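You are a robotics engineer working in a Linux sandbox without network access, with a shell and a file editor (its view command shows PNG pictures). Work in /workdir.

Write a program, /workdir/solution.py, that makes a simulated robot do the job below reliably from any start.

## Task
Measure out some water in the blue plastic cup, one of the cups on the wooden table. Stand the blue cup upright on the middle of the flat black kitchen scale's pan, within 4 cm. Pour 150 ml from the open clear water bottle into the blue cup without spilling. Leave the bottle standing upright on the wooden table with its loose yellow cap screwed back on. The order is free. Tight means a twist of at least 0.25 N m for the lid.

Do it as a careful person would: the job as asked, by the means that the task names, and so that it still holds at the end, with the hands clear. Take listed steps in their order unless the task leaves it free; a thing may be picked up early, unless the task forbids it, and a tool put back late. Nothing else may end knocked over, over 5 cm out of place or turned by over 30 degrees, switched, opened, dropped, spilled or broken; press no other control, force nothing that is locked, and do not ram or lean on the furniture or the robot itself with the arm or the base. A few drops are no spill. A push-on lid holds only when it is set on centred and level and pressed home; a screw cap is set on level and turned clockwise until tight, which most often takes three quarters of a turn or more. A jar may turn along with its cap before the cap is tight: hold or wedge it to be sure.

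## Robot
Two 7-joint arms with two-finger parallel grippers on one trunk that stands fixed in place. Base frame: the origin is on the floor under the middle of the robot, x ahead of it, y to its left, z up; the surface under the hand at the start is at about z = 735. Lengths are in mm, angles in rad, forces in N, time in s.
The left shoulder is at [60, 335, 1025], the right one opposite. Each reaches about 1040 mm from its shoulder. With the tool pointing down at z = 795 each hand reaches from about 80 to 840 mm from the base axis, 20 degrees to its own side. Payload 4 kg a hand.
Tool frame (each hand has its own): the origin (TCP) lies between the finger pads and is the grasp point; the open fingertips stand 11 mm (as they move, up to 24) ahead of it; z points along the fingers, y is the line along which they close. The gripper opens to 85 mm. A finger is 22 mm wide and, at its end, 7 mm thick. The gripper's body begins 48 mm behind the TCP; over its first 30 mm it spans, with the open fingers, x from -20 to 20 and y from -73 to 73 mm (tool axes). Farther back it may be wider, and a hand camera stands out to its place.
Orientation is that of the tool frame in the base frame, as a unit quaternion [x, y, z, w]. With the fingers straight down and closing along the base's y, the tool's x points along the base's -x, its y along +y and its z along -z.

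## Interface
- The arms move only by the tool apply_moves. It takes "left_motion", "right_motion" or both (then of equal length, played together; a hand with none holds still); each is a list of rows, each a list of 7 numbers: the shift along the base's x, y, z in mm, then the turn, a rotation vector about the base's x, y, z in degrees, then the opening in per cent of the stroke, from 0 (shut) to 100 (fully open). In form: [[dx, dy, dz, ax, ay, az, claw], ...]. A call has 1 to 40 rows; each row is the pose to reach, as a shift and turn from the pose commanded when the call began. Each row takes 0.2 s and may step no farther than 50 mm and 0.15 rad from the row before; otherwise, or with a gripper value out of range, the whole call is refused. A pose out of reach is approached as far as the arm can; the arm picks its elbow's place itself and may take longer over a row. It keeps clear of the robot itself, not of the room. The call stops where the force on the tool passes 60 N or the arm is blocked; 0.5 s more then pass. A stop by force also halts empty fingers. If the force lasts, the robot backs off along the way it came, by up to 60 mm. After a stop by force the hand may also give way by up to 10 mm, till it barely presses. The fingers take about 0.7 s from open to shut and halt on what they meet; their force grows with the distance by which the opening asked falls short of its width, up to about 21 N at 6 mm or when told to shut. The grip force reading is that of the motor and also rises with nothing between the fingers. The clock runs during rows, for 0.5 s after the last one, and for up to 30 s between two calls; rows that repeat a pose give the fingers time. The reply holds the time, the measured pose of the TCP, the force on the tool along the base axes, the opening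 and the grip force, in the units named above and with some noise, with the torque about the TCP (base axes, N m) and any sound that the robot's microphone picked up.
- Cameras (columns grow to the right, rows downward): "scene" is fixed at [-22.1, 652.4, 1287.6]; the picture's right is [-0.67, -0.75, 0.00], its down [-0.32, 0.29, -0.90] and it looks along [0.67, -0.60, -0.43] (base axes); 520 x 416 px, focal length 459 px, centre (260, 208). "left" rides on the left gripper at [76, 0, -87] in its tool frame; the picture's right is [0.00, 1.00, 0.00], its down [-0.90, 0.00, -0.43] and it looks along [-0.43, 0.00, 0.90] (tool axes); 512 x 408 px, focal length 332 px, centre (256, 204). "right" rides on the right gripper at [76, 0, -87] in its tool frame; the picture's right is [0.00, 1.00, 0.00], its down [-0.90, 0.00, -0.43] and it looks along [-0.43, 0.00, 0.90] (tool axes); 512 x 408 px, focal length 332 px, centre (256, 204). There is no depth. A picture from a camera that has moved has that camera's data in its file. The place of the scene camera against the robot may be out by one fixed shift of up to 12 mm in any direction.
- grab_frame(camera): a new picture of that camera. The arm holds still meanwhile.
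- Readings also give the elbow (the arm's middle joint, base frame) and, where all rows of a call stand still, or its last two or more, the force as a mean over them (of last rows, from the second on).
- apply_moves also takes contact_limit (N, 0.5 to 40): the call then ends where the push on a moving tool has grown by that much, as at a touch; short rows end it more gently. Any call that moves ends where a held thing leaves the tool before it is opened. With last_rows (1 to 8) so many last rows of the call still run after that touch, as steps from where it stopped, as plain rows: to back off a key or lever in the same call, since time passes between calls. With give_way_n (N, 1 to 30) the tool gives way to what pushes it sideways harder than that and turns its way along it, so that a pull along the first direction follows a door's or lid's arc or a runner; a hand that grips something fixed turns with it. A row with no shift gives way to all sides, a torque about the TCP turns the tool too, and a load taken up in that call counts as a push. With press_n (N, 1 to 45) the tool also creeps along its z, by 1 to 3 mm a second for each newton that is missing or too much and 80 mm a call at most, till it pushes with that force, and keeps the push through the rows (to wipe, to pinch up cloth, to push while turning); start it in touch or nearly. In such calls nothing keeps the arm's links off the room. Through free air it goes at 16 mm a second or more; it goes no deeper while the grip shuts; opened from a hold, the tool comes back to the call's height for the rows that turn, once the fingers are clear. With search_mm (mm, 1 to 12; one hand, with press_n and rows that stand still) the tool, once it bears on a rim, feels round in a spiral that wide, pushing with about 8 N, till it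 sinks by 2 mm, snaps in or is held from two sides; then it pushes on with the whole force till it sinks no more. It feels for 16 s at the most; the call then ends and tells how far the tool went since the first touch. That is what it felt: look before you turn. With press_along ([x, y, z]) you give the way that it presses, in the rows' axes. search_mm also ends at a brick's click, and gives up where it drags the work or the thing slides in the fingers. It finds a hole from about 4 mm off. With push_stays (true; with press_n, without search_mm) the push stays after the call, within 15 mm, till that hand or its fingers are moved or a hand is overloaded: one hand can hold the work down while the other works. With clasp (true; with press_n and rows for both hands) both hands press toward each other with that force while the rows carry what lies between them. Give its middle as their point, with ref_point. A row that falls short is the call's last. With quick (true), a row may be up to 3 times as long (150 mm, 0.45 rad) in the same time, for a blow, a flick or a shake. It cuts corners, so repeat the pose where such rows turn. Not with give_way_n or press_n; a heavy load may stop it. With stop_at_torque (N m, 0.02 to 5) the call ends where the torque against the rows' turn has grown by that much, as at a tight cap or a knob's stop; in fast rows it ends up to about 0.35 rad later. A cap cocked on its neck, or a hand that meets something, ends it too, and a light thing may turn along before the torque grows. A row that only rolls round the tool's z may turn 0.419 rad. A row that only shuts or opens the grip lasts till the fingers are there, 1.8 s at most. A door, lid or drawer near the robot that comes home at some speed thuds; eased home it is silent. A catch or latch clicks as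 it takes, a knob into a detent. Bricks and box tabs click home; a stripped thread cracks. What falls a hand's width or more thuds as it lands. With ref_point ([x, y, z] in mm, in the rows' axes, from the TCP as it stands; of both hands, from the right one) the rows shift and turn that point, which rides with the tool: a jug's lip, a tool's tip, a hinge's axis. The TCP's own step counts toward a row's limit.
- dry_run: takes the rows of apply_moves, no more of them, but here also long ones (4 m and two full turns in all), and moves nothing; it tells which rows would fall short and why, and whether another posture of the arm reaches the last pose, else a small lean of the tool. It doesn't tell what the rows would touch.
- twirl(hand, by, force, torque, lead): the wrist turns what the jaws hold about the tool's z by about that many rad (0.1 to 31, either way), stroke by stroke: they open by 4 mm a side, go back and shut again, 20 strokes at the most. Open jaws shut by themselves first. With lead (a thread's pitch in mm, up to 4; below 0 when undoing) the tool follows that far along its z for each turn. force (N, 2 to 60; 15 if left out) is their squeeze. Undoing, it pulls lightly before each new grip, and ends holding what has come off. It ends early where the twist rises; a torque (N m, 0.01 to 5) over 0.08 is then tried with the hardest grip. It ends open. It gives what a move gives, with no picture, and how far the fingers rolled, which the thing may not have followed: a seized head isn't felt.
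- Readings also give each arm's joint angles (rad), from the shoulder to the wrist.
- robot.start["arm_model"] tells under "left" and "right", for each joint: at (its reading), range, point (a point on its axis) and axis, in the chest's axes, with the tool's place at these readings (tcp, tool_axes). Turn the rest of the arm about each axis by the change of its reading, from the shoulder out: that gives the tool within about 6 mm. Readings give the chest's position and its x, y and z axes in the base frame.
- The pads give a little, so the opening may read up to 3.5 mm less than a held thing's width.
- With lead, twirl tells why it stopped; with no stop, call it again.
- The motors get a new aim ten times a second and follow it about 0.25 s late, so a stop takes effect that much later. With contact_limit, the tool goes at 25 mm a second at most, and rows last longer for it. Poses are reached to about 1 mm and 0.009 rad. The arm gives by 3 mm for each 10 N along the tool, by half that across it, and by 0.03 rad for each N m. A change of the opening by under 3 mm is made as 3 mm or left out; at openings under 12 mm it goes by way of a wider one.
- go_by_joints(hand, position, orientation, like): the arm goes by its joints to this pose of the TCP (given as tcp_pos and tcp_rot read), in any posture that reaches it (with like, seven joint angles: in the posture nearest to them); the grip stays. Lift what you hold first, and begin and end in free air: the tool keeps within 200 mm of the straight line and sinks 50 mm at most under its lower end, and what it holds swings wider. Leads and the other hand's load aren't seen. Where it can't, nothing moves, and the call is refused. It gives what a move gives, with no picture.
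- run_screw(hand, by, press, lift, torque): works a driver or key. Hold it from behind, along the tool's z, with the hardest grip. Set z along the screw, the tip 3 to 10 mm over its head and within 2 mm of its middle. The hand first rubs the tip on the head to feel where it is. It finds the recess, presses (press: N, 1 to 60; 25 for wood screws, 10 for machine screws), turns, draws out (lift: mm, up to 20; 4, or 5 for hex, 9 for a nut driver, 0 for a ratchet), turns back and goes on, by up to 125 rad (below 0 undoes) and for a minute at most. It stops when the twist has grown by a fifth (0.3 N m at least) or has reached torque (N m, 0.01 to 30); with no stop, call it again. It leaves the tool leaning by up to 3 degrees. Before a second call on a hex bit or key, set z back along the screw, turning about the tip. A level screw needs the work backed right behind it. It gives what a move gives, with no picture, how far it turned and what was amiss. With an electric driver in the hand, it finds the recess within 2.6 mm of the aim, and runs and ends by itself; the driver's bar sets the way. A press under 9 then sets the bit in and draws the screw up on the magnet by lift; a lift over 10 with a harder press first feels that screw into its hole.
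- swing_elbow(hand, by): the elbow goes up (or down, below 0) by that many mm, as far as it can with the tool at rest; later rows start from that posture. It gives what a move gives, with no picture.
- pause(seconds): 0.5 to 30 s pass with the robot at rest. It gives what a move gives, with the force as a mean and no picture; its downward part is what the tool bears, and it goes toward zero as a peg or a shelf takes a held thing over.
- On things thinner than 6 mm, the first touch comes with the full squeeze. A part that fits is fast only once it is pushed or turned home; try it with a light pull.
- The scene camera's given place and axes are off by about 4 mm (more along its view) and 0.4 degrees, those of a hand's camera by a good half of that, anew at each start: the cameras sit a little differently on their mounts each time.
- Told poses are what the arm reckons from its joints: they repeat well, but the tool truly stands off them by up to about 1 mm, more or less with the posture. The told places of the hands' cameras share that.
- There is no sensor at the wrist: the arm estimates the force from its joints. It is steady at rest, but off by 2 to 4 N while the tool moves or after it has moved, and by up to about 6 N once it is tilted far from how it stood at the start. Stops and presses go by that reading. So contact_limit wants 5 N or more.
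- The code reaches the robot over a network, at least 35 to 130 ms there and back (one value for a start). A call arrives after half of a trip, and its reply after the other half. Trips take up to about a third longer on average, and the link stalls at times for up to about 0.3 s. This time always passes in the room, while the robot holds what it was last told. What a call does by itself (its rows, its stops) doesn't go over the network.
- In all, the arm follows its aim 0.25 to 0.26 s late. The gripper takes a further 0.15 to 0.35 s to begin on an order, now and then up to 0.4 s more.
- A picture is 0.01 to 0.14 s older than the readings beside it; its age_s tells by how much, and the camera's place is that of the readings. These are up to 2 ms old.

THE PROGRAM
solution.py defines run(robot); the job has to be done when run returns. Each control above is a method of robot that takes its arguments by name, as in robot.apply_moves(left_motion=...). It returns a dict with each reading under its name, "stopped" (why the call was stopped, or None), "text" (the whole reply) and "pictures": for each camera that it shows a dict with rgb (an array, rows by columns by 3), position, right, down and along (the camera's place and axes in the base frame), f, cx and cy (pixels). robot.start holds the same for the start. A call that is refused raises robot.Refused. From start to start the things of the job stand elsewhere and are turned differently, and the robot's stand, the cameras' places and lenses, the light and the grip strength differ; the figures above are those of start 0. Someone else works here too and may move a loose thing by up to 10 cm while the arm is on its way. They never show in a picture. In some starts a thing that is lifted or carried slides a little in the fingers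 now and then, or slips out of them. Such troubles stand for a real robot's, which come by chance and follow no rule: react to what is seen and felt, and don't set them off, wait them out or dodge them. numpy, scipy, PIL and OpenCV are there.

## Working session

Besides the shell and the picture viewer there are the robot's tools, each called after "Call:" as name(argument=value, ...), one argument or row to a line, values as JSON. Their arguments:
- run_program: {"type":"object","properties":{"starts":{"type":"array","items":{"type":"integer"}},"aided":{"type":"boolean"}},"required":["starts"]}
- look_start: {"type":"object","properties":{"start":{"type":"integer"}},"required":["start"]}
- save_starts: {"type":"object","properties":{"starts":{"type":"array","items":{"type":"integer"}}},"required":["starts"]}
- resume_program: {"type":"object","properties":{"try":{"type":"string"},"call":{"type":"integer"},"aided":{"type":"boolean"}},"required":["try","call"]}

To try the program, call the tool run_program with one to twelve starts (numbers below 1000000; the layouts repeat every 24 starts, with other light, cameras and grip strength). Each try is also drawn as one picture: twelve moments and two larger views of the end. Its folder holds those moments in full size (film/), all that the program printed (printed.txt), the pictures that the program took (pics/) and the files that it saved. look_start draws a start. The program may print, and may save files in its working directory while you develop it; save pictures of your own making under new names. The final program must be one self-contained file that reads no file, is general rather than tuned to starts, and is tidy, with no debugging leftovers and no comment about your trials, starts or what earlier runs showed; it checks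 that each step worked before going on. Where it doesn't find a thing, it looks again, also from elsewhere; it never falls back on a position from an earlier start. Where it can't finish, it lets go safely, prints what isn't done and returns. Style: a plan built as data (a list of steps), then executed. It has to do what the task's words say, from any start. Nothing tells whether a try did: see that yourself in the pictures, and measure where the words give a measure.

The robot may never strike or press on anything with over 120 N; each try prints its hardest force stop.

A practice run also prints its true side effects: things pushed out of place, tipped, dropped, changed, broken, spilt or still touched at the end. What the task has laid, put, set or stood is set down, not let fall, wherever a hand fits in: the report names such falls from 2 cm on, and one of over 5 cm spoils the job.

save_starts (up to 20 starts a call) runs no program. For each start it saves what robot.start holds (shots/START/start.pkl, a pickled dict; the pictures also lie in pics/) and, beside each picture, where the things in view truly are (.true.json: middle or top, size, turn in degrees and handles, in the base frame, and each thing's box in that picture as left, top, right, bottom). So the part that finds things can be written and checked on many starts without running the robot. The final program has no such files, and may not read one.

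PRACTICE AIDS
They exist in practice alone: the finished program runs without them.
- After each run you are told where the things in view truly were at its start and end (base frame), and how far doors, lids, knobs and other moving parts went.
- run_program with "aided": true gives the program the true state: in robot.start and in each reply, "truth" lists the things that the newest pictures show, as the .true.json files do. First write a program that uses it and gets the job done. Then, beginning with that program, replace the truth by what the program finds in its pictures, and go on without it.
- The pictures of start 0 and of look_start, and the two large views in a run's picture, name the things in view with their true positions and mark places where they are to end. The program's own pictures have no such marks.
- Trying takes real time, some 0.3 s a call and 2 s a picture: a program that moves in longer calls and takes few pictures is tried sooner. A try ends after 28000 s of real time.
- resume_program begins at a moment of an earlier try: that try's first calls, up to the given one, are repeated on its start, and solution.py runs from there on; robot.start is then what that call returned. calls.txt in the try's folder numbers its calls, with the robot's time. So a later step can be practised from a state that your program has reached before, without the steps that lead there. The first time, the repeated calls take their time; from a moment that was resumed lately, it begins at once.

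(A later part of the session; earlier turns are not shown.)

```bash
cd /workdir/dev; ls; wc -l p*.py; cat build.sh; cat p1_base.py
```

```text
base.py
build.sh
core.py
e1.py
e2.py
e3.py
e4.py
e5.py
ed.py
font.txt
g.png
g1.png
glyph.py
glyph2.py
glyph3.py
grid.py
half.py
ink.pkl
kin.py
lay.py
lib3.py
log.py
m0.png
m1.png
m2.png
m3.png
m4.png
m5.png
m6.png
m7.png
mkres.py
mont.py
p1_base.py
p2_font.py
p2_see.py
p3_hand.py
p4_job.py
p4_old.txt
show.py
sim1.py
sim2.py
sim3.py
summ.py
summ2.py
t2.py
t3.py
t4.py
t5.py
t6.py
t7.py
t8.py
tv.py
vis0.py
vol.py
x1.py
x2.py
z.py
  127 p1_base.py
   29 p2_font.py
  271 p2_see.py
  133 p3_hand.py
  792 p4_job.py
 1352 total
#!/bin/bash
cd /workdir/dev
cat p1_base.py p2_font.py p2_see.py p3_hand.py p4_job.py > ../solution.py
[ "$1" = dev ] && cat log.py >> ../solution.py
python3 -m py_compile ../solution.py && wc -l ../solution.py
rm -rf ../__pycache__
"""Stand the blue cup on the kitchen scale, pour 150 ml into it and cap the bottle again.

The left hand carries the cup, reads the scale and screws the cap on; the right hand
works the bottle. Lengths are in mm and angles in degrees, in the base frame.
"""
import re
from collections import namedtuple
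from functools import cached_property, lru_cache

import cv2
import numpy as np
from scipy.spatial.transform import Rotation

# ---------------------------------------------------------------- the job and its things

WANTED_G = 150
SHORTFALL_G = 4
CAP_TORQUE, LEAST_TORQUE = 0.45, 0.3

TABLE = 735.0
PAN = TABLE + 18
PANEL_SIZE = (60.0, 24.5)
PANEL_TO_PAN = np.array([104.0, 0.0])
PAN_TO_SCALE, SCALE_SIZE = np.array([-18.0, 0.0]), np.array([184.0, 146.0])
CUP_HEIGHT, CUP_RADIUS, CUP_FOOT_RADIUS = 120.0, 48.5, 30.0
RIM_HEIGHT, RIM_RADIUS = 118.5, 47.0
WALL_SLANT = 11.0
BOTTLE_HEIGHT, BOTTLE_RADIUS, MOUTH_RADIUS = 213.0, 32.0, 13.0
RING_HEIGHT, RING_RADIUS = 198.0, 15.0
BOTTLE_DEPTHS, BOTTLE_RADII = [0, 13, 14, 22, 78, 213], [13, 13, 17, 17, 32, 32]
CAP_HEIGHT, CAP_RADIUS, THREAD_PITCH = 13.0, 16.0, 3.0

# ---------------------------------------------------------------- the robot

SHOULDER = {"left": np.array([60.0, 335.0, 1025.0]), "right": np.array([60.0, -335.0, 1025.0])}
WRIST_LENGTH = 310.0
STRETCHES, STRAINS = [200, 255, 330, 712, 725, 925], [300, 22, 0, 0, 13, 1000]
FULL_OPENING = 85.0
CAMERA_PLACE, CAMERA_SIGHT = np.array([76.0, 0.0, -87.0]), np.array([-0.43, 0.0, 0.90])
UP = np.array([0.0, 0.0, 1.0])

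# Balls (x, y, z, radius in tool axes) that cover a hand with its cameras and wrist.
HAND_BALLS = np.array([
    [0, -55, -55, 22], [0, 55, -55, 22], [0, 0, -70, 25], [0, 0, -110, 42], [0, 0, -155, 48],
    [0, 0, -205, 48], [0, 0, -255, 48], [0, 0, -310, 55], [80, 0, -97, 32],
    [62, -25, -165, 30], [62, 25, -165, 30]], float)


class Trouble(Exception):
    """A step did not work. It may name the action from which to begin again."""

    def __init__(self, reason, fallback=None):
        super().__init__(reason)
        self.fallback = fallback


# ---------------------------------------------------------------- geometry

def at(xy, z):
    return np.array([xy[0], xy[1], z], float)


def apart(a, b):
    """Distance between two places as seen from above."""
    return float(np.hypot(a[0] - b[0], a[1] - b[1]))


def level(heading):
    return np.array([np.cos(np.radians(heading)), np.sin(np.radians(heading)), 0.0])


def bearing(hand, place):
    """Heading from a shoulder to a place."""
    dx, dy = np.asarray(place)[:2] - SHOULDER[hand][:2]
    return float(np.degrees(np.arctan2(dy, dx)))


def turn(axis, degrees):
    return Rotation.from_rotvec(np.asarray(axis) * np.radians(degrees))


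def aim(heading, lean):
    """Tool leaning from straight down toward a heading, its camera on the upper side."""
    return Rotation.from_euler("ZYZ", [heading, 180 - lean, 180], degrees=True)


def halfway(first, second):
    return Rotation.from_rotvec((second * first.inv()).as_rotvec() / 2) * first


def strain(hand, pos, rot):
    """How badly a pose folds or stretches the arm, by the wrist's distance from the shoulder."""
    return np.interp(np.linalg.norm(pos - WRIST_LENGTH * rot.apply(UP) - SHOULDER[hand]), STRETCHES, STRAINS)


def hand_balls(pos, rot, gap):
    fingers = [[0, side * (gap / 2 + out), z, r] for side in (-1, 1)
               for out, z, r in ((4, 10, 11), (10, -22, 16))]
    balls = np.vstack([HAND_BALLS, fingers])
    return np.column_stack([pos + rot.apply(balls[:, :3]), balls[:, 3]])


def room(pos, rot, gap, posts):
    """Least clearance between a hand and upright posts, each given as x, y, top, radius."""
    if not len(posts):
        return np.inf
    balls, posts = hand_balls(pos, rot, gap)[:, None], np.asarray(posts, float)[None]
    aside = np.linalg.norm(balls[..., :2] - posts[..., :2], axis=-1) - posts[..., 3]
    above = balls[..., 2] - posts[..., 2]
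    return float((np.hypot(np.maximum(aside, 0), np.maximum(above, 0)) - balls[..., 3]).min())


def detour(start, goal, posts, width):
    """A point to pass on the way, so that a thing of this radius keeps off the posts."""
    start, goal = np.asarray(start)[:2], np.asarray(goal)[:2]
    offsets = np.mgrid[-240:241:20, -240:241:20].reshape(2, -1).T
    vias = (start + goal) / 2 + offsets
    share = np.linspace(0, 1, 25)[:, None, None]
    path = np.concatenate([start + share * (vias - start), goal + share * (vias - goal)])
    cost = (np.linalg.norm(vias - start, axis=1) + np.linalg.norm(vias - goal, axis=1)
            + 0.05 * np.linalg.norm(offsets, axis=1))
    for post in posts:
        wanted = min(post[3] + width, apart(post, start), apart(post, goal))
        nearest = np.linalg.norm(path - np.asarray(post[:2]), axis=-1).min(axis=0)
        cost += 30 * np.maximum(wanted - nearest, 0)
    return vias[cost.argmin()]
```

```bash
cd /workdir/dev; cat p3_hand.py
```

```text
# ---------------------------------------------------------------- moving

def glide(start, goal, step=40.0, swing=7.0):
    """Poses of a straight move that starts and ends gently, at most so many mm and degrees apart."""
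    shift, twist = goal[0] - start[0], (goal[1] * start[1].inv()).as_rotvec()
    rows = 1.5 * max(np.linalg.norm(shift) / step, np.degrees(np.linalg.norm(twist)) / swing)
    share = np.linspace(0, 1, max(int(np.ceil(rows)), 1) + 1)[1:]
    return [(start[0] + part * shift, Rotation.from_rotvec(part * twist) * start[1])
            for part in share ** 2 * (3 - 2 * share)]


def route(poses, step=40.0, swing=7.0):
    return [pose for start, goal in zip(poses, poses[1:]) for pose in glide(start, goal, step, swing)]


class Link:
    """The robot with its newest readings."""

    def __init__(self, robot):
        self.robot, self.readings = robot, robot.start

    def call(self, control, **arguments):
        try:
            reply = getattr(self.robot, control)(**arguments)
        except self.robot.Refused as refusal:
            raise Trouble(f"{control} was refused: {refusal}") from refusal
        if "left_tcp_pos" in reply:
            self.readings = reply
        return reply


class Hand:
    """One arm with its gripper and its camera."""

    def __init__(self, link, name):
        self.link, self.name = link, name
        self.opening = FULL_OPENING
        self.rest = None  # the pose in which what it holds would stand on something

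    @property
    def pos(self):
        return np.array(self.link.readings[f"{self.name}_tcp_pos"], float)

    @property
    def rot(self):
        return Rotation.from_quat(self.link.readings[f"{self.name}_tcp_rot"])

    @property
    def pose(self):
        return self.pos, self.rot

    @property
    def gap(self):
        return self.link.readings[f"{self.name}_finger_gap"]

    def holds(self, widths):
        return self.opening == 0 and widths[0] < self.gap < widths[1]

    def posts(self):
        return [(x, y, z + radius, radius) for x, y, z, radius in hand_balls(*self.pose, self.gap)]

    def look(self):
        picture = self.link.call("grab_frame", camera=self.name)["pictures"][self.name]
        return View(picture, *self.pose, self.gap)

    def motion(self, poses):
        """Poses as the rows of a call."""
        here, undo, claw = self.pos, self.rot.inv(), 100 * self.opening / FULL_OPENING
        rows = [[*(pos - here), *(rot * undo).as_rotvec(degrees=True), claw] for pos, rot in poses]
        return {f"{self.name}_motion": np.array(rows).tolist()}

    def reaches(self, poses):
        return not self.link.call("dry_run", **self.motion(poses)).get(f"{self.name} hand would fall short")

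    def play(self, poses, **options):
        """Run through poses, one to a row. Tells why the robot stopped, if it did."""
        for first in range(0, len(poses), 40):
            stopped = self.link.call("apply_moves", **self.motion(poses[first:first + 40]), **options)["stopped"]
            if stopped:
                return stopped
        return None

    def follow(self, poses, slack=8.0):
        stopped = self.play(poses)
        if stopped:
            raise Trouble(stopped)
        if np.linalg.norm(self.pos - poses[-1][0]) > slack:
            raise Trouble(f"the {self.name} hand fell short of its aim")

    def move(self, pos, rot=None, step=40.0, slack=8.0):
        self.follow(glide(self.pose, (pos, self.rot if rot is None else rot), step), slack)

    def travel(self, pos, rot, posts, slack=8.0):
        """Move to a pose by the lowest way that keeps the hand off the posts."""
        def least_room(poses):
            return min(room(*pose, self.opening, posts) for pose in poses)

        wanted = min(30.0, least_room([self.pose, (pos, rot)]) - 2)
        ways = [[self.pose, (pos, rot)]]
        for z in (max(self.pos[2], pos[2]), TABLE + 290, TABLE + 350):
            ways.append([self.pose, (at(self.pos, max(z, self.pos[2])), self.rot),
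                         (at(pos, max(z, pos[2])), rot), (pos, rot)])
        routes = [route(way) for way in ways]
        self.follow(max(routes, key=lambda poses: min(least_room(poses), wanted)), slack)

    def grip(self, opening):
        self.opening = opening
        self.play([self.pose] * 2)

    def lower(self, z):
        """Go down slowly to a height, or until something bears. Tells whether it did."""
        start = self.pos
        rows = int(np.ceil(max(start[2] - z, 1) / 4))
        poses = [(at(start, height), self.rot) for height in np.linspace(start[2], z, rows + 1)[1:]]
        return self.play(poses, contact_limit=6) is not None

    def set_down(self, z, beyond):
        """Lower what is held to where it should bear. A touch well above that has to come twice."""
        for _ in range(4):
            before = self.pos[2]
            if not self.lower(z - beyond):
                return False
            if self.pos[2] < z + 12 or self.pos[2] > before - 2:
                break
        return True

    def take_posture(self, pos, rot, joints):
        self.link.call("go_by_joints", hand=self.name, position=list(pos),
                       orientation=rot.as_quat().tolist(), like=joints)
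        if np.linalg.norm(self.pos - pos) > 20:
            raise Trouble(f"the {self.name} arm did not reach its working posture")
```

```bash
cd /workdir/dev; sed -n 1,420p p4_job.py
```

```text
# ---------------------------------------------------------------- what is known of the scene

LOOKOUT_Z = TABLE + 390
SIDE_STEP = np.array([330.0, 230.0, 1170.0])
POSTURES = {
    "right": ((500.0, -220.0, 1080.0), aim(50, 55), [-1.39, 0.68, -1.69, 2.09, 0.08, 0.37, 0.77]),
    "left": ((500.0, 120.0, 1130.0), aim(-20, 30), [0.45, 0.2, 0.0, 1.6, 0.0, 0.8, 0.0]),
}
RIGHT_PARK = np.array([510.0, -335.0, LOOKOUT_Z]), aim(45, 30)
# Hand, x, y, heading and lean. Those after the first few serve only while something is missing.
LOOKOUTS = [
    ("left", 500, 120, -20, 30), ("right", 510, -335, 45, 30), ("left", 560, -30, -30, 35),
    ("left", 620, 130, -5, 45), ("right", 540, -190, 62, 62), ("right", 560, -330, 20, 45),
    ("left", 560, -20, 25, 50), ("left", 720, 60, 0, 50), ("left", 700, 230, -40, 45),
    ("left", 560, 250, 5, 40), ("left", 420, 40, -35, 25)]
USUAL_LOOKOUTS = 4
TABLE_MAP = grid((650, -100), TABLE, 400, 5.0)


class Job:
    """The two hands and what they have found out."""

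    def __init__(self, robot):
        self.link = Link(robot)
        self.left, self.right = Hand(self.link, "left"), Hand(self.link, "right")
        self.cup = self.bottle = self.cap = self.panel = None
        self.other_cups = []
        self.bare = np.zeros(TABLE_MAP.shape[:2], bool)
        self.pan_stages = self.watch_pose = self.empty_grams = None
        self.cap_on_neck = False
        self.poured = 0
        self.tilt = None  # of the bottle, while it is held beside the cup
        self.brink = DRY_TILT  # the tilt up to which the water has been poured off

    @property
    def pan(self):
        return pan_middle(self.panel)

    def ground(self, xy):
        """The height of what a thing stands on here."""
        local = turn(UP, -self.panel.heading).apply(at(xy - self.pan, 0))[:2] - PAN_TO_SCALE
        return PAN if all(np.abs(local) < SCALE_SIZE / 2) else TABLE

    def is_bare(self, xy):
        return self.bare.flat[distances(xy).argmin()]

    def posts(self, cup=True, bottle=True):
        """The tall things on the table, each as x, y, top, radius."""
        posts = [(*xy, TABLE + CUP_HEIGHT, CUP_RADIUS) for xy in self.other_cups]
        if cup and self.cup is not None:
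            posts.append((*self.cup, PAN + CUP_HEIGHT, CUP_RADIUS))
        if bottle and self.bottle is not None:
            posts += [(*self.bottle, TABLE + 165, BOTTLE_RADIUS), (*self.bottle, TABLE + BOTTLE_HEIGHT + 4, 18)]
        return posts

    def spot_cup(self, view, near, half=150):
        for foot in sorted((TABLE, PAN), key=lambda z: z != self.ground(near)):
            found = [cup.xy for cup in find_cups(view, near, half, foot) if self.ground(cup.xy) == foot
                     and all(apart(cup.xy, other) > 45 for other in self.other_cups)]
            if found:
                return min(found, key=lambda xy: apart(xy, near))
        return None

    def spot_cap(self, view, near, half=140):
        cap = find_cap(view, near, half, self.ground(near))
        if cap is not None and self.ground(cap) != self.ground(near):
            return find_cap(view, cap, 60, self.ground(cap))
        return cap


def distances(xy):
    """How far each place of the table's map is from a place."""
    return np.linalg.norm(TABLE_MAP[..., :2] - np.asarray(xy)[:2], axis=-1)


def free_places(job, liked, shunned):
    """Some places on bare wood within reach of both hands, each with its cost, best first."""
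    bare = cv2.morphologyEx(job.bare.astype(np.uint8), cv2.MORPH_CLOSE, np.ones((2, 2)))
    clearance = 5.0 * cv2.distanceTransform(np.pad(bare, 1), cv2.DIST_L2, 5)[1:-1, 1:-1]
    cost = (0.1 * distances(liked) + 10 * np.maximum(50 - clearance, 0)
            + 3 * np.maximum(distances(SHOULDER["left"]) - 625, 0)
            + 3 * np.maximum(distances(SHOULDER["right"]) - 660, 0))
    cost += 2 * np.maximum(150 - np.min([distances(xy) for xy in shunned], axis=0), 0)
    places = TABLE_MAP[..., :2].reshape(-1, 2)
    return [(cost.flat[index], places[index]) for index in np.argsort(cost, axis=None)[:200:20]]


def placed(stages, xy):
    """The poses of a way in to a thing that stands here."""
    return [(at(xy, 0) + offset, rot) for offset, rot in stages]


def hardship(hand, poses, gap, posts):
    """How badly poses suit an arm: by its reach and by the room that is left round the hand."""
    least_room = min(room(*pose, gap, posts) for pose in poses)
    return max(strain(hand, *pose) for pose in poses) + np.interp(least_room, [-60, 5, 25], [1340, 40, 0])


def overlook(place, swing=0.0):
    """A high pose from which the left camera has a place in the middle of its picture."""
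    heading = bearing("left", place) + swing
    poses = []
    for lean in (40, 35, 45, 30, 50, 55, 60, 65):
        rot = aim(heading, lean)
        eye, sight = rot.apply(CAMERA_PLACE), rot.apply(CAMERA_SIGHT)
        poses.append((place + sight * (LOOKOUT_Z + eye[2] - place[2]) / sight[2] - eye, rot))
    return min(poses, key=lambda pose: strain("left", *pose))


def reset_left_arm(job, xy):
    """Raise the left hand and bring its arm back to the posture with the elbow up, facing a place."""
    left = job.left
    left.opening = FULL_OPENING
    if left.pos[2] < LOOKOUT_Z - 20:
        left.move(at(left.pos, LOOKOUT_Z), aim(bearing("left", left.pos), 40), slack=100)
    joints = [-np.radians(bearing("left", xy)), 0.2, 0.0, 1.7, 0.0, 0.7, 0.0]
    left.take_posture(*overlook(at(xy, TABLE + CUP_HEIGHT)), joints)


def seek(job, what, find, near, z):
    """Look for a thing with the left camera: about its last place, and then all over the table."""
    job.left.opening = FULL_OPENING
    poses = [overlook(at(near, z), swing) for swing in (0, 40, -40)]
    poses += [(at((x, y), LOOKOUT_Z), aim(heading, lean)) for name, x, y, heading, lean in LOOKOUTS if name == "left"]
    for tries, pose in enumerate(poses):
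        job.left.travel(*pose, job.posts(), slack=60)
        found = find(job.left.look(), near, 150 if tries < 3 else 400)
        if found is not None:
            return found
    raise Trouble(f"the {what} is nowhere to be seen")


def close_in(hand, stages, place, locate):
    """Approach a thing stage by stage, each given as an offset from its place and a turn.

    Gives the place last seen and whether the hand has arrived. It backs off if the thing has moved.
    """
    for index, stage in enumerate(stages):
        hand.move(*placed([stage], place)[0], step=25)
        seen = locate(place)
        if seen is None and index == len(stages) - 1:
            break  # the fingers may hide it by now, and their grip will tell
        if seen is None or apart(seen, place) > 12:
            if index:
                hand.follow(route([hand.pose] + placed(stages, place)[index - 1::-1], step=25))
            if seen is None:
                raise Trouble("it was lost from sight on the way in")
            return seen, False
        place = seen
    return place, True


# ---------------------------------------------------------------- getting ready

def raise_hands(job):
    if job.left.pos[1] > SIDE_STEP[1] + 60 or job.left.pos[0] > SIDE_STEP[0]:
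        job.left.move(SIDE_STEP)
    for hand in (job.right, job.left):
        hand.take_posture(*POSTURES[hand.name])


def survey(job):
    """Find the cups, the bottle, the cap and the scale, and map the bare wood."""
    cups, best = [], {}

    def keep(name, value, flaw):
        if value is not None and (name not in best or flaw(value) < best[name][0]):
            best[name] = flaw(value), value

    for count, (name, x, y, heading, lean) in enumerate(LOOKOUTS, 1):
        hand = getattr(job, name)
        hand.move(at((x, y), LOOKOUT_Z), aim(heading, lean), slack=60)
        view = hand.look()
        middle = view.eye[:2] + 0.5 * view.axes[2, :2] * (view.eye[2] - TABLE) / -view.axes[2, 2]
        job.bare |= view.sample(view.wood, TABLE_MAP) > 0.5
        keep("bottle", find_neck(view, middle, 400), lambda xy: apart(xy, view.eye))
        keep("cap", find_cap(view, middle, 400), lambda xy: apart(xy, view.eye))
        keep("panel", find_panel(view, middle, 400), lambda panel: -panel.match)
        for cup in find_cups(view, middle, 480):
            same = [old for old in cups if apart(old.xy, cup.xy) < 45]
            cups = [old for old in cups if apart(old.xy, cup.xy) >= 45]
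            cups.append(Cup(cup.xy, max(each.blueness for each in same + [cup])))
        cups.sort(key=lambda cup: -cup.blueness)
        blue_enough = 0.15 if count < len(LOOKOUTS) else 0.03
        if count >= USUAL_LOOKOUTS and len(best) == 3 and cups and cups[0].blueness > blue_enough:
            job.cup, job.other_cups = cups[0].xy, [cup.xy for cup in cups[1:]]
            job.bottle, job.cap, job.panel = (best[name][1] for name in ("bottle", "cap", "panel"))
            job.right.move(*RIGHT_PARK)
            return
    raise Trouble("not all the things of the job are to be seen")


# ---------------------------------------------------------------- the cup

CUP_GAPS = (3.0, 16.0)
CUP_OPENING = 38.0
CUP_LIFT = 35.0
CUP_SWING = 6.0  # how far the hanging cup's foot swings toward the fingers
GOOD_MATCH = 0.94
# Poses for reading the scale: TCP from the pan's middle, heading and lean.
WATCH_POSES = [((-165, 75, 207), -30, 65), ((-120, 125, 215), -55, 65), ((-190, 55, 270), -15, 60),
               ((-135, 70, 275), -35, 55), ((-200, 130, 220), -35, 75)]


def cup_stages(heading, lean, foot):
    """The way in to a pinch of the rim's right side: one finger inside the cup and one outside."""
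    rot = turn(level(heading), WALL_SLANT) * aim(heading, lean)
    depth = np.interp(lean, [20, 45, 70], [8, 4, -6])
    pinch = 46.5 * level(heading - 90) + (foot + CUP_HEIGHT - depth) * UP
    return [(pinch - back * rot.apply(UP) + up * UP, rot) for back, up in ((50, 70), (15, 32), (0, 0))]


def plan_cup(job):
    """The lean of the hand and its headings at the cup and at the pan."""
    posts = job.posts(cup=False)

    def best_heading(xy, lean, liked, swings):
        options = []
        for swing in swings:
            heading = bearing("left", xy) + liked + swing
            poses = placed(cup_stages(heading, lean, job.ground(xy))[1:], xy)
            options.append((hardship("left", poses, CUP_OPENING, posts) + 0.1 * abs(swing), heading))
        return min(options)

    plans = []
    for lean in range(20, 71, 5):
        taking = best_heading(job.cup, lean, 10, (-10, 0, 10, 20))
        standing = best_heading(job.pan, lean, 0, (-20, -10, 0, 10, 20, 30))
        plans.append((taking[0] + standing[0] + 0.1 * lean, lean, taking[1], standing[1]))
    return min(plans)[1:]


def take_cup(job):
    left = job.left
    let_go_left(job)
    let_go_right(job)
    reset_left_arm(job, job.cup)
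    job.cup = seek(job, "blue cup", job.spot_cup, job.cup, TABLE + CUP_HEIGHT)
    for _ in range(4):
        lean, heading, pan_heading = plan_cup(job)
        stages = cup_stages(heading, lean, job.ground(job.cup))
        left.opening = CUP_OPENING
        left.travel(*placed(stages, job.cup)[0], job.posts(), slack=40)
        job.cup, arrived = close_in(left, stages, job.cup, lambda near: job.spot_cup(left.look(), near))
        if arrived:
            break
    else:
        raise Trouble("the blue cup does not stay in one place")
    left.grip(0)
    left.rest = left.pose
    job.pan_stages = cup_stages(pan_heading, lean, PAN)
    if left.holds(CUP_GAPS):
        left.move(at(left.pos, job.pan_stages[-1][0][2] + CUP_LIFT - (PAN - TABLE)), step=15)
        left.look()
    if not left.holds(CUP_GAPS):
        raise Trouble("the fingers do not hold the cup")


def stand_cup(job):
    left = job.left
    (far, rot), (near, _), (down, _) = job.pan_stages
    height = left.pos[2]
    place = at(job.pan, 0) - CUP_SWING * at(down, 0) / np.hypot(*down[:2])
    via = detour(job.cup, job.pan, job.posts(cup=False), CUP_RADIUS + 20)
    grip = (left.pos[:2] - job.cup + down[:2]) / 2
    left.follow(route([left.pose, (at(via + grip, height), halfway(left.rot, rot)),
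                       (at(place + down, height), rot)], step=25))
    job.cup = job.pan
    left.look()
    if not left.holds(CUP_GAPS):
        raise Trouble("the cup has left the fingers")
    left.set_down(down[2], 0.5)
    left.grip(CUP_OPENING)
    left.rest = None
    left.follow(route([left.pose] + [(place + offset, rot) for offset in (near, far)], step=25))


def find_watch_pose(job):
    """Put the left camera where it reads the display well and sees the cup."""
    job.left.opening = FULL_OPENING
    readings = []
    for offset, heading, lean in WATCH_POSES:
        pose = at(job.pan, PAN) + offset, aim(heading, lean)
        job.left.travel(*pose, job.posts(), slack=20)
        panel = find_panel(job.left.look(), job.panel.xy, 130)
        if panel is not None:
            readings.append((panel.match, pose, panel))
            if panel.match > GOOD_MATCH:
                break
    if not readings:
        raise Trouble("the scale's display cannot be read")
    _, job.watch_pose, job.panel = max(readings, key=lambda reading: reading[0])
    job.left.travel(*job.watch_pose, job.posts(), slack=20)


def check_cup(job):
    cup = job.spot_cup(job.left.look(), job.pan)
    if cup is None:
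        raise Trouble("the blue cup is not seen on the scale", take_cup)
    job.cup = cup
    if apart(cup, job.pan) > 28:
        raise Trouble("the blue cup stands too far from the middle of the pan", take_cup)


def weigh(job):
    """The weight on the display as seen from the watch pose, or None."""
    view = job.left.look()
    panel = read_panel(view, job.panel.xy, job.panel.heading)
    if panel.match < job.panel.match - 0.04:
        panel = find_panel(view, job.panel.xy, 40) or panel
    return panel.grams if panel.match > job.panel.match - 0.08 else None


def settled_weight(job):
    """Weigh until the display stands still."""
    last = None
    for tries in range(8):
        grams = weigh(job)
        if grams is not None and last is not None and abs(grams - last) <= 1:
            return grams
        last = grams
        if grams is None and tries % 2:
            find_watch_pose(job)
        job.link.call("pause", seconds=0.5)
    raise Trouble("the scale shows no steady weight")


def weigh_empty_cup(job):
    find_watch_pose(job)
    check_cup(job)
    job.empty_grams = settled_weight(job) - job.poured


# ---------------------------------------------------------------- the bottle

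BOTTLE_GAPS = (50.0, 70.0)
GRIP_HEIGHT = 80.0
BOTTLE_LEAN = 70.0
BOTTLE_LIFT = 60.0
POUR_HEADING = 5.0
DRY_TILT, MOST_TILT = 45.0, 112.0
DASH_G = 12


def bottle_stages(heading):
    """The way in to a grip round the bottle's body."""
    return [((TABLE + GRIP_HEIGHT + up) * UP - back * level(heading), aim(heading, BOTTLE_LEAN))
            for back, up in ((78, 180), (74, 130), (68, 85), (60, 45), (42, 14), (2, 0))]


def bottle_headings(job, xy):
    """The right hand's headings for a bottle that stands here, each with its hardship, best first."""
    options = []
    for heading in range(-20, 121, 5):
        poses = placed(bottle_stages(heading)[2:], xy)
        swing = heading - bearing("right", xy)
        options.append((hardship("right", poses, FULL_OPENING, job.posts(bottle=False))
                        + 0.1 * abs(swing) + 3 * max(-10 - swing, 0), heading))
    return sorted(options)


def plan_bottle(job):
    """The best way in to the bottle that the arm can follow."""
    plans = [bottle_stages(heading) for _, heading in bottle_headings(job, job.bottle)[:4]]
    for stages in plans:
        if job.right.reaches(placed(stages, job.bottle)):
            return stages
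    return plans[0]


def take_bottle(job):
    left, right = job.left, job.right
    let_go_right(job)
    reset_left_arm(job, job.bottle)
    job.bottle = seek(job, "bottle", find_neck, job.bottle, TABLE + RING_HEIGHT)
    for _ in range(4):
        stages = plan_bottle(job)
        right.travel(*placed(stages, job.bottle)[0], job.posts(), slack=40)
        job.bottle, arrived = close_in(right, stages, job.bottle, lambda near: find_neck(left.look(), near, 150))
        if arrived:
            break
    else:
        raise Trouble("the bottle does not stay in one place")
    right.grip(0)
    right.rest = right.pose
    job.bare |= distances(job.bottle) < BOTTLE_RADIUS + 8
    if right.holds(BOTTLE_GAPS):
        right.move(right.pos + BOTTLE_LIFT * UP, step=15)
    if not right.holds(BOTTLE_GAPS):
        raise Trouble("the fingers do not hold the bottle")


def carry_bottle(job, pos, rot):
    right = job.right
    via = detour(right.pos, pos, job.posts(bottle=False), BOTTLE_RADIUS + 25)
    midway = at(via, (right.pos[2] + pos[2]) / 2), halfway(right.rot, rot)
    try:
        right.follow(route([right.pose, midway, (pos, rot)], step=25, swing=5))
    finally:
        job.bottle = right.pos[:2]


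def pour_pose(cup, tilt):
    """The right hand's pose at a tilt: the lip low over the cup, the bottle clear of its rim."""
    ahead, across = level(POUR_HEADING), level(POUR_HEADING + 90)
    sine, cosine = np.sin(np.radians(tilt)), np.cos(np.radians(tilt))
    lip = np.interp(tilt, [0, DRY_TILT, 90], [-115, -24, -20])
    depths = np.linspace(0, BOTTLE_HEIGHT, 72)
    bulges = np.interp(depths, BOTTLE_DEPTHS, BOTTLE_RADII) - MOUTH_RADIUS
    floors = np.where(lip - depths * sine + bulges * cosine > -62, PAN + CUP_HEIGHT + 16, TABLE + BOTTLE_LIFT)
    lip_z = max((floors + depths * cosine + bulges * sine).max(), PAN + CUP_HEIGHT + 32)
    axis, side = sine * across + cosine * UP, cosine * across - sine * UP
    pos = (at(cup, lip_z) + lip * across - 7 * ahead
           - MOUTH_RADIUS * side - (BOTTLE_HEIGHT - GRIP_HEIGHT) * axis)
    return pos, turn(ahead, -tilt) * aim(POUR_HEADING, BOTTLE_LEAN)


def tilt_through(job, tilts):
```

```bash
cd /workdir/dev; sed -n 420,800p p4_job.py
```

```text
def tilt_through(job, tilts):
    job.tilt = tilts[-1]
    job.right.follow([pour_pose(job.cup, tilt) for tilt in tilts])


def tilt_to(job, tilt, step=3.0):
    rows = max(int(np.ceil(abs(tilt - job.tilt) / step)), 1)
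    tilt_through(job, np.linspace(job.tilt, tilt, rows + 1)[1:])


def trickle(job):
    """Tilt the bottle by the display, ever more slowly, until the weight is about made up."""
    tilt_to(job, job.brink - 2)
    grams, flow, clock = job.empty_grams + job.poured, 0.0, job.link.readings["t"]
    period, running = 1.0, False
    while job.tilt < MOST_TILT:
        missing = job.empty_grams + WANTED_G - grams
        if missing <= flow * (period / 2 + 0.2) or (flow < 1.5 and missing <= DASH_G):
            return
        running |= flow > 1.5
        wanted = np.clip(missing / 4, 4, 12)
        step = np.clip(0.08 * (wanted - flow) + flow * period / 22, -1.0, 1.0) if running else 2.0
        tilt_to(job, job.tilt + step)
        reading, now = weigh(job), job.link.readings["t"]
        print(f"      tilt {job.tilt:.1f} g {reading} flow {flow:.1f}")
        if reading is None or not grams - 6 < reading < grams + 50:
            return
        period = now - clock
        flow = max(reading - grams, 0) / period
        grams, clock = reading, now
    raise Trouble("the bottle has run dry", stand_bottle)


def add_water(job):
    """Pour what is missing: much as a stream, little as a short dash."""
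    if WANTED_G - job.poured > DASH_G:
        try:
            trickle(job)
        finally:
            job.brink = job.tilt
            tilt_to(job, job.tilt - 12, step=6)
    else:
        job.brink += 0.5
        tilt_to(job, job.brink - 6)
        tilt_through(job, job.brink - np.array([3, 1, 0, 0, 0, 0, 4, 8]))
    job.poured = settled_weight(job) - job.empty_grams
    print(f"{job.poured} g of water are in the cup")


def pour(job):
    if job.poured >= WANTED_G - SHORTFALL_G:
        return
    carry_bottle(job, *pour_pose(job.cup, 0))
    job.tilt = 0.0
    job.left.travel(*job.watch_pose, job.posts(bottle=False), slack=20)
    job.poured = settled_weight(job) - job.empty_grams
    check_cup(job)
    for _ in range(15):
        if not job.right.holds(BOTTLE_GAPS):
            raise Trouble("the bottle has left the fingers")
        if job.poured >= WANTED_G - SHORTFALL_G:
            return
        add_water(job)
    raise Trouble("the cup is still short of water")


def capping_place(job):
    """Bare wood on which both hands have room to work on the bottle."""
    options = free_places(job, job.pan, job.other_cups + [job.cup, job.cap])
    return min(options, key=lambda option: option[0] + bottle_headings(job, option[1])[0][0])[1]


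def stand_bottle(job):
    left, right = job.left, job.right
    if job.tilt is not None:
        tilt_to(job, 0.0)
        job.tilt = None
    place = capping_place(job)
    left.travel(*overlook(at(place, TABLE + RING_HEIGHT)), job.posts(), slack=60)
    offset, rot = bottle_stages(bottle_headings(job, place)[0][1])[-1]
    carry_bottle(job, at(place, BOTTLE_LIFT) + offset, rot)
    right.rest = at(place, 0) + offset, rot
    if not (right.set_down(offset[2], 12) and right.holds(BOTTLE_GAPS)):
        raise Trouble("the bottle did not come to stand on the table")
    right.grip(BOTTLE_GAPS[1] + 4)
    right.grip(0)
    right.rest = right.pose
    neck = find_neck(left.look(), place, 30)
    if neck is not None:
        job.bottle = neck
    if not right.holds(BOTTLE_GAPS):
        raise Trouble("the fingers do not hold the bottle")


# ---------------------------------------------------------------- the cap

CAP_GAPS = (26.0, 37.0)
CAP_OPENING = 60.0
CAP_GRIP = 25.0
CAP_SIGHT = 87.0
SEATED_Z = TABLE + BOTTLE_HEIGHT + 19


HANDOVER = np.array([420.0, -50.0, 1180.0])
GIVING = HANDOVER, aim(-90, 90), [0.46, 0.39, 0.35, 2.04, -1.76, 1.58, 2.4]
TAKING = HANDOVER - (0, 120, 0), aim(90, 90) * turn(UP, 90), [-1.2, 1.04, -1.52, 1.93, -0.66, 0.93, 0.28]


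def cap_stages(heading, lean, foot):
    """The way in to a grip on the cap's sides."""
    rot = aim(heading, lean)
    grip = (foot + CAP_GRIP) * UP - 0.2 * lean * level(heading)
    return [(grip - back * rot.apply(UP), rot) for back in (135, 68, 30, 0)]


def plan_cap(job, xy, leans):
    """The lean and the stages that bring the left hand to a cap that lies here. It leans only if it must."""
    posts, options = job.posts() + job.right.posts(), []
    for lean in leans:
        for swing in range(-135, 136, 15):
            heading = bearing("left", xy) + swing
            stages = cap_stages(heading, lean, job.ground(xy))
            clutter = sum(not job.is_bare(at(xy, 0) + side * level(heading + 90)) for side in (-38, 38))
            cost = (hardship("left", placed(stages, xy), CAP_OPENING, posts) + 12 * clutter
                    + 0.8 * lean + abs(swing) * (0.02 + lean / 200))
            options.append((cost, lean, stages))
    options.sort(key=lambda option: option[0])
    return next((option for option in options[:6] if job.left.reaches(placed(option[2], xy))), options[0])[1:]


def grip_loose_cap(job):
    """Shut the left fingers on the cap. Gives their lean and whether its open side is up."""
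    left = job.left
    let_go_left(job)
    reset_left_arm(job, job.cap)
    job.cap = seek(job, "cap", job.spot_cap, job.cap, TABLE)
    hollows = []

    def locate(near):
        view = left.look()
        cap = job.spot_cap(view, near)
        if cap is not None:
            hollows.append(hollowness(view, cap, job.ground(cap)))
        return cap

    for _ in range(4):
        lean, stages = plan_cap(job, job.cap, (0, 35, 55))
        left.opening = CAP_OPENING
        left.travel(*placed(stages, job.cap)[0], job.posts() + job.right.posts())
        job.cap, arrived = close_in(left, stages, job.cap, locate)
        if arrived:
            break
    else:
        raise Trouble("the cap does not stay in one place")
    left.grip(0)
    left.rest = left.pose
    if not left.holds(CAP_GAPS):
        raise Trouble("the fingers do not hold the cap")
    print("      hollows", np.array(hollows) * 100)
    return lean, np.median(hollows[-3:]) > 0.25


def lay_cap(job, hand, poses):
    """Lay the held cap down at the end of a way in, and draw the hand back."""
    hand.travel(*poses[0], job.posts())
    hand.follow(route(poses[:-1], step=25))
    hand.move(poses[-1][0] + 10 * UP, step=25)
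    hand.set_down(poses[-1][0][2], 1)
    hand.grip(CAP_OPENING)
    hand.rest = None
    hand.follow(route([hand.pose, poses[0]], step=25))


def shift_cap(job, lean):
    """Draw the cap out of a tight corner and lay it where the hand can come from above."""
    left = job.left
    left.move(left.pos - 60 * left.rot.apply(UP) + 10 * UP, step=20)
    place = free_places(job, job.cap, job.posts() + job.right.posts())[0][1]
    lay_cap(job, left, placed(plan_cap(job, place, [lean])[1], place))
    job.cap = place


def turn_cap_over(job):
    """Pass the cap to the right hand, which faces the left one and so lays it down the other way up."""
    left, right = job.left, job.right
    left.move(at(left.pos, SEATED_Z + 60), step=25)
    let_go_right(job)
    right.travel(*RIGHT_PARK, job.posts(), slack=60)
    left.take_posture(*GIVING)
    left.move(*GIVING[:2])
    right.opening = CAP_OPENING
    right.take_posture(*TAKING)
    right.move(*TAKING[:2])
    right.move(HANDOVER - (0, 2 * CAP_GRIP - CAP_HEIGHT, 0), TAKING[1], step=10)
    right.grip(0)
    if not right.holds(CAP_GAPS):
        right.grip(CAP_OPENING)
        right.move(*TAKING[:2])
        raise Trouble("the right hand did not get hold of the cap", take_bottle)
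    left.grip(CAP_OPENING)
    left.rest = None
    right.move(*TAKING[:2], step=15)
    left.take_posture(SIDE_STEP, aim(0, 20), POSTURES["left"][2])
    job.cap = free_places(job, job.cap, job.posts())[0][1]
    heading = bearing("right", job.cap)
    right.take_posture(at(job.cap, SEATED_Z + 60), aim(heading, 0), [-np.radians(heading), 0.8, 0, 0.9, 0, 1.5, 0])
    lay_cap(job, right, placed(cap_stages(heading, 0, TABLE), job.cap))
    right.move(at(right.pos, SEATED_Z + 60))
    right.opening = FULL_OPENING
    right.take_posture(*POSTURES["right"])


def take_cap(job):
    """Lift the cap from the table, or from the neck if it has not gone on properly."""
    left = job.left
    if job.cap_on_neck:
        job.link.call("twirl", hand="left", by=-12, force=15, lead=-THREAD_PITCH)
        job.cap_on_neck, left.opening = False, 0
    else:
        lean, upturned = grip_loose_cap(job)
        if lean:
            shift_cap(job, lean)
            raise Trouble("it lay in a tight corner and had to be shifted first")
        if upturned:
            turn_cap_over(job)
            raise Trouble("it lay upside down and had to be turned over first", take_bottle)
    if left.holds(CAP_GAPS):
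        left.move(at(left.pos, TABLE + RING_HEIGHT + CAP_SIGHT), step=25)
    if not left.holds(CAP_GAPS):
        raise Trouble("the fingers do not hold the cap")


def seat_cap(job):
    """Sight the neck from opposite sides, which cancels the camera's own error, and set the cap on."""
    left = job.left
    ahead = bearing("left", job.bottle)
    above = at(job.bottle, TABLE + RING_HEIGHT + CAP_SIGHT)
    sightings = []
    for swing in (0, -90, 0, 90):
        left.move(above, aim(ahead + swing, 0))
        if swing:
            sightings.append(find_neck(left.look(), job.bottle, 30))
    if any(sighting is None for sighting in sightings):
        raise Trouble("the bottle's neck is not seen from above")
    job.bottle = np.mean(sightings, axis=0)
    # The same error has put the cap off the middle of the pads, along their width.
    camera_error = left.rot.inv().apply(at(sightings[1] - job.bottle, 0))
    print("      neck", job.bottle, "camera", camera_error, "in hand", np.zeros(3))
    rot = aim(ahead + 45, 0)
    place = at(job.bottle, 0) + rot.apply([0.8 * camera_error[0], 0, 0])
    left.move(at(place, SEATED_Z + 18), rot)
    left.move(at(place, SEATED_Z + 14), rot)
    if not (left.set_down(SEATED_Z, 12) and left.holds(CAP_GAPS)):
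        raise Trouble("the cap did not meet the neck")
    if left.pos[2] > SEATED_Z + 1.5:
        left.play([left.pose] * 3, press_n=8, search_mm=5)


def tighten_cap(job):
    """Turn the cap until it is tight. A stop within half a turn means that it sits cocked."""
    job.cap_on_neck = True
    reply = job.link.call("twirl", hand="left", by=12, force=15, torque=CAP_TORQUE, lead=THREAD_PITCH)
    job.left.opening = CAP_OPENING
    reason = reply["stopped"] or ""
    slip = re.search(r"slip, at about ([\d.]+) N m", reason)
    if "rose to the torque" not in reason and not (slip and float(slip[1]) >= LEAST_TORQUE):
        raise Trouble("the cap did not come tight")
    if reply["fingers rolled"] < np.pi:
        raise Trouble("the cap has jammed before it was home")


# ---------------------------------------------------------------- letting go

def put_back(hand):
    """Set what a hand holds down at its resting pose."""
    pos, rot = hand.rest
    if apart(hand.pos, pos) > 5:
        hand.move(hand.pos + 25 * UP, step=20)
        hand.move(at(pos, hand.pos[2]), rot, step=20)
    if hand.pos[2] > pos[2] + 3:
        hand.set_down(pos[2], 1)


def let_go_left(job):
    left = job.left
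    if left.rest is not None and left.holds((CUP_GAPS[0], CAP_GAPS[1])):
        put_back(left)
    left.rest = None
    if left.opening < CUP_OPENING:
        left.grip(min(left.gap + 30, FULL_OPENING))
    if left.pos[2] < SEATED_Z + 50:
        left.move(at(left.pos - 40 * left.rot.apply(UP), SEATED_Z + 60), step=25, slack=80)


def let_go_right(job):
    right = job.right
    if right.rest is None:
        return
    if right.holds(BOTTLE_GAPS):
        if job.tilt is not None:
            tilt_to(job, 0.0)
        if apart(right.pos, right.rest[0]) > 5:
            carry_bottle(job, right.rest[0] + BOTTLE_LIFT * UP, right.rest[1])
        put_back(right)
    job.tilt = right.rest = None
    right.grip(FULL_OPENING)
    back = -at(right.rot.apply(UP), 0)
    right.follow(route([right.pose] + [(right.pos + away * back + up * UP, right.rot)
                                       for away, up in ((45, 14), (66, 60), (80, 190))], step=25), slack=60)


def clear_hands(job):
    let_go_left(job)
    let_go_right(job)
    job.right.travel(*RIGHT_PARK, job.posts(), slack=60)


def check_result(job):
    top = TABLE + BOTTLE_HEIGHT + 3.5 - CAP_HEIGHT
    cap = seek(job, "cap", lambda view, near, half: find_cap(view, near, 25, top), job.bottle, top)
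    find_watch_pose(job)
    check_cup(job)
    job.poured = settled_weight(job) - job.empty_grams
    print(f"The cap is on the bottle and the cup holds {job.poured} g of water.")
    job.left.travel(*overlook(at(job.pan, PAN)), job.posts(), slack=60)


# ---------------------------------------------------------------- the plan

Step = namedtuple("Step", "name action fallback")

PLAN = [
    Step("raise the hands", raise_hands, raise_hands),
    Step("find the things", survey, survey),
    Step("pick up the blue cup", take_cup, take_cup),
    Step("stand the cup on the scale", stand_cup, take_cup),
    Step("weigh the empty cup", weigh_empty_cup, take_cup),
    Step("pick up the bottle", take_bottle, take_bottle),
    Step("pour the water", pour, take_bottle),
    Step("stand the bottle on the table", stand_bottle, take_bottle),
    Step("pick up the cap", take_cap, take_cap),
    Step("set the cap on the bottle", seat_cap, take_cap),
    Step("screw the cap tight", tighten_cap, take_cap),
    Step("take the hands away", clear_hands, clear_hands),
    Step("check the result", check_result, check_result),
]
MOST_SETBACKS = 5


def run(robot):
    job = Job(robot)
    actions = [step.action for step in PLAN]
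    setbacks = [0] * len(PLAN)
    index = 0
    while index < len(PLAN):
        step = PLAN[index]
        try:
            print("==", step.name)
            step.action(job)
            index += 1
        except Trouble as trouble:
            print(f"Could not {step.name}: {trouble}")
            setbacks[index] += 1
            if setbacks[index] > MOST_SETBACKS:
                break
            index = actions.index(trouble.fallback or step.fallback)
    if index < len(PLAN):
        for let_go in (let_go_left, let_go_right):
            try:
                let_go(job)
            except Trouble as trouble:
                print(f"Could not let go: {trouble}")
        print("Not done: " + "; ".join(step.name for step in PLAN[index:]))
```

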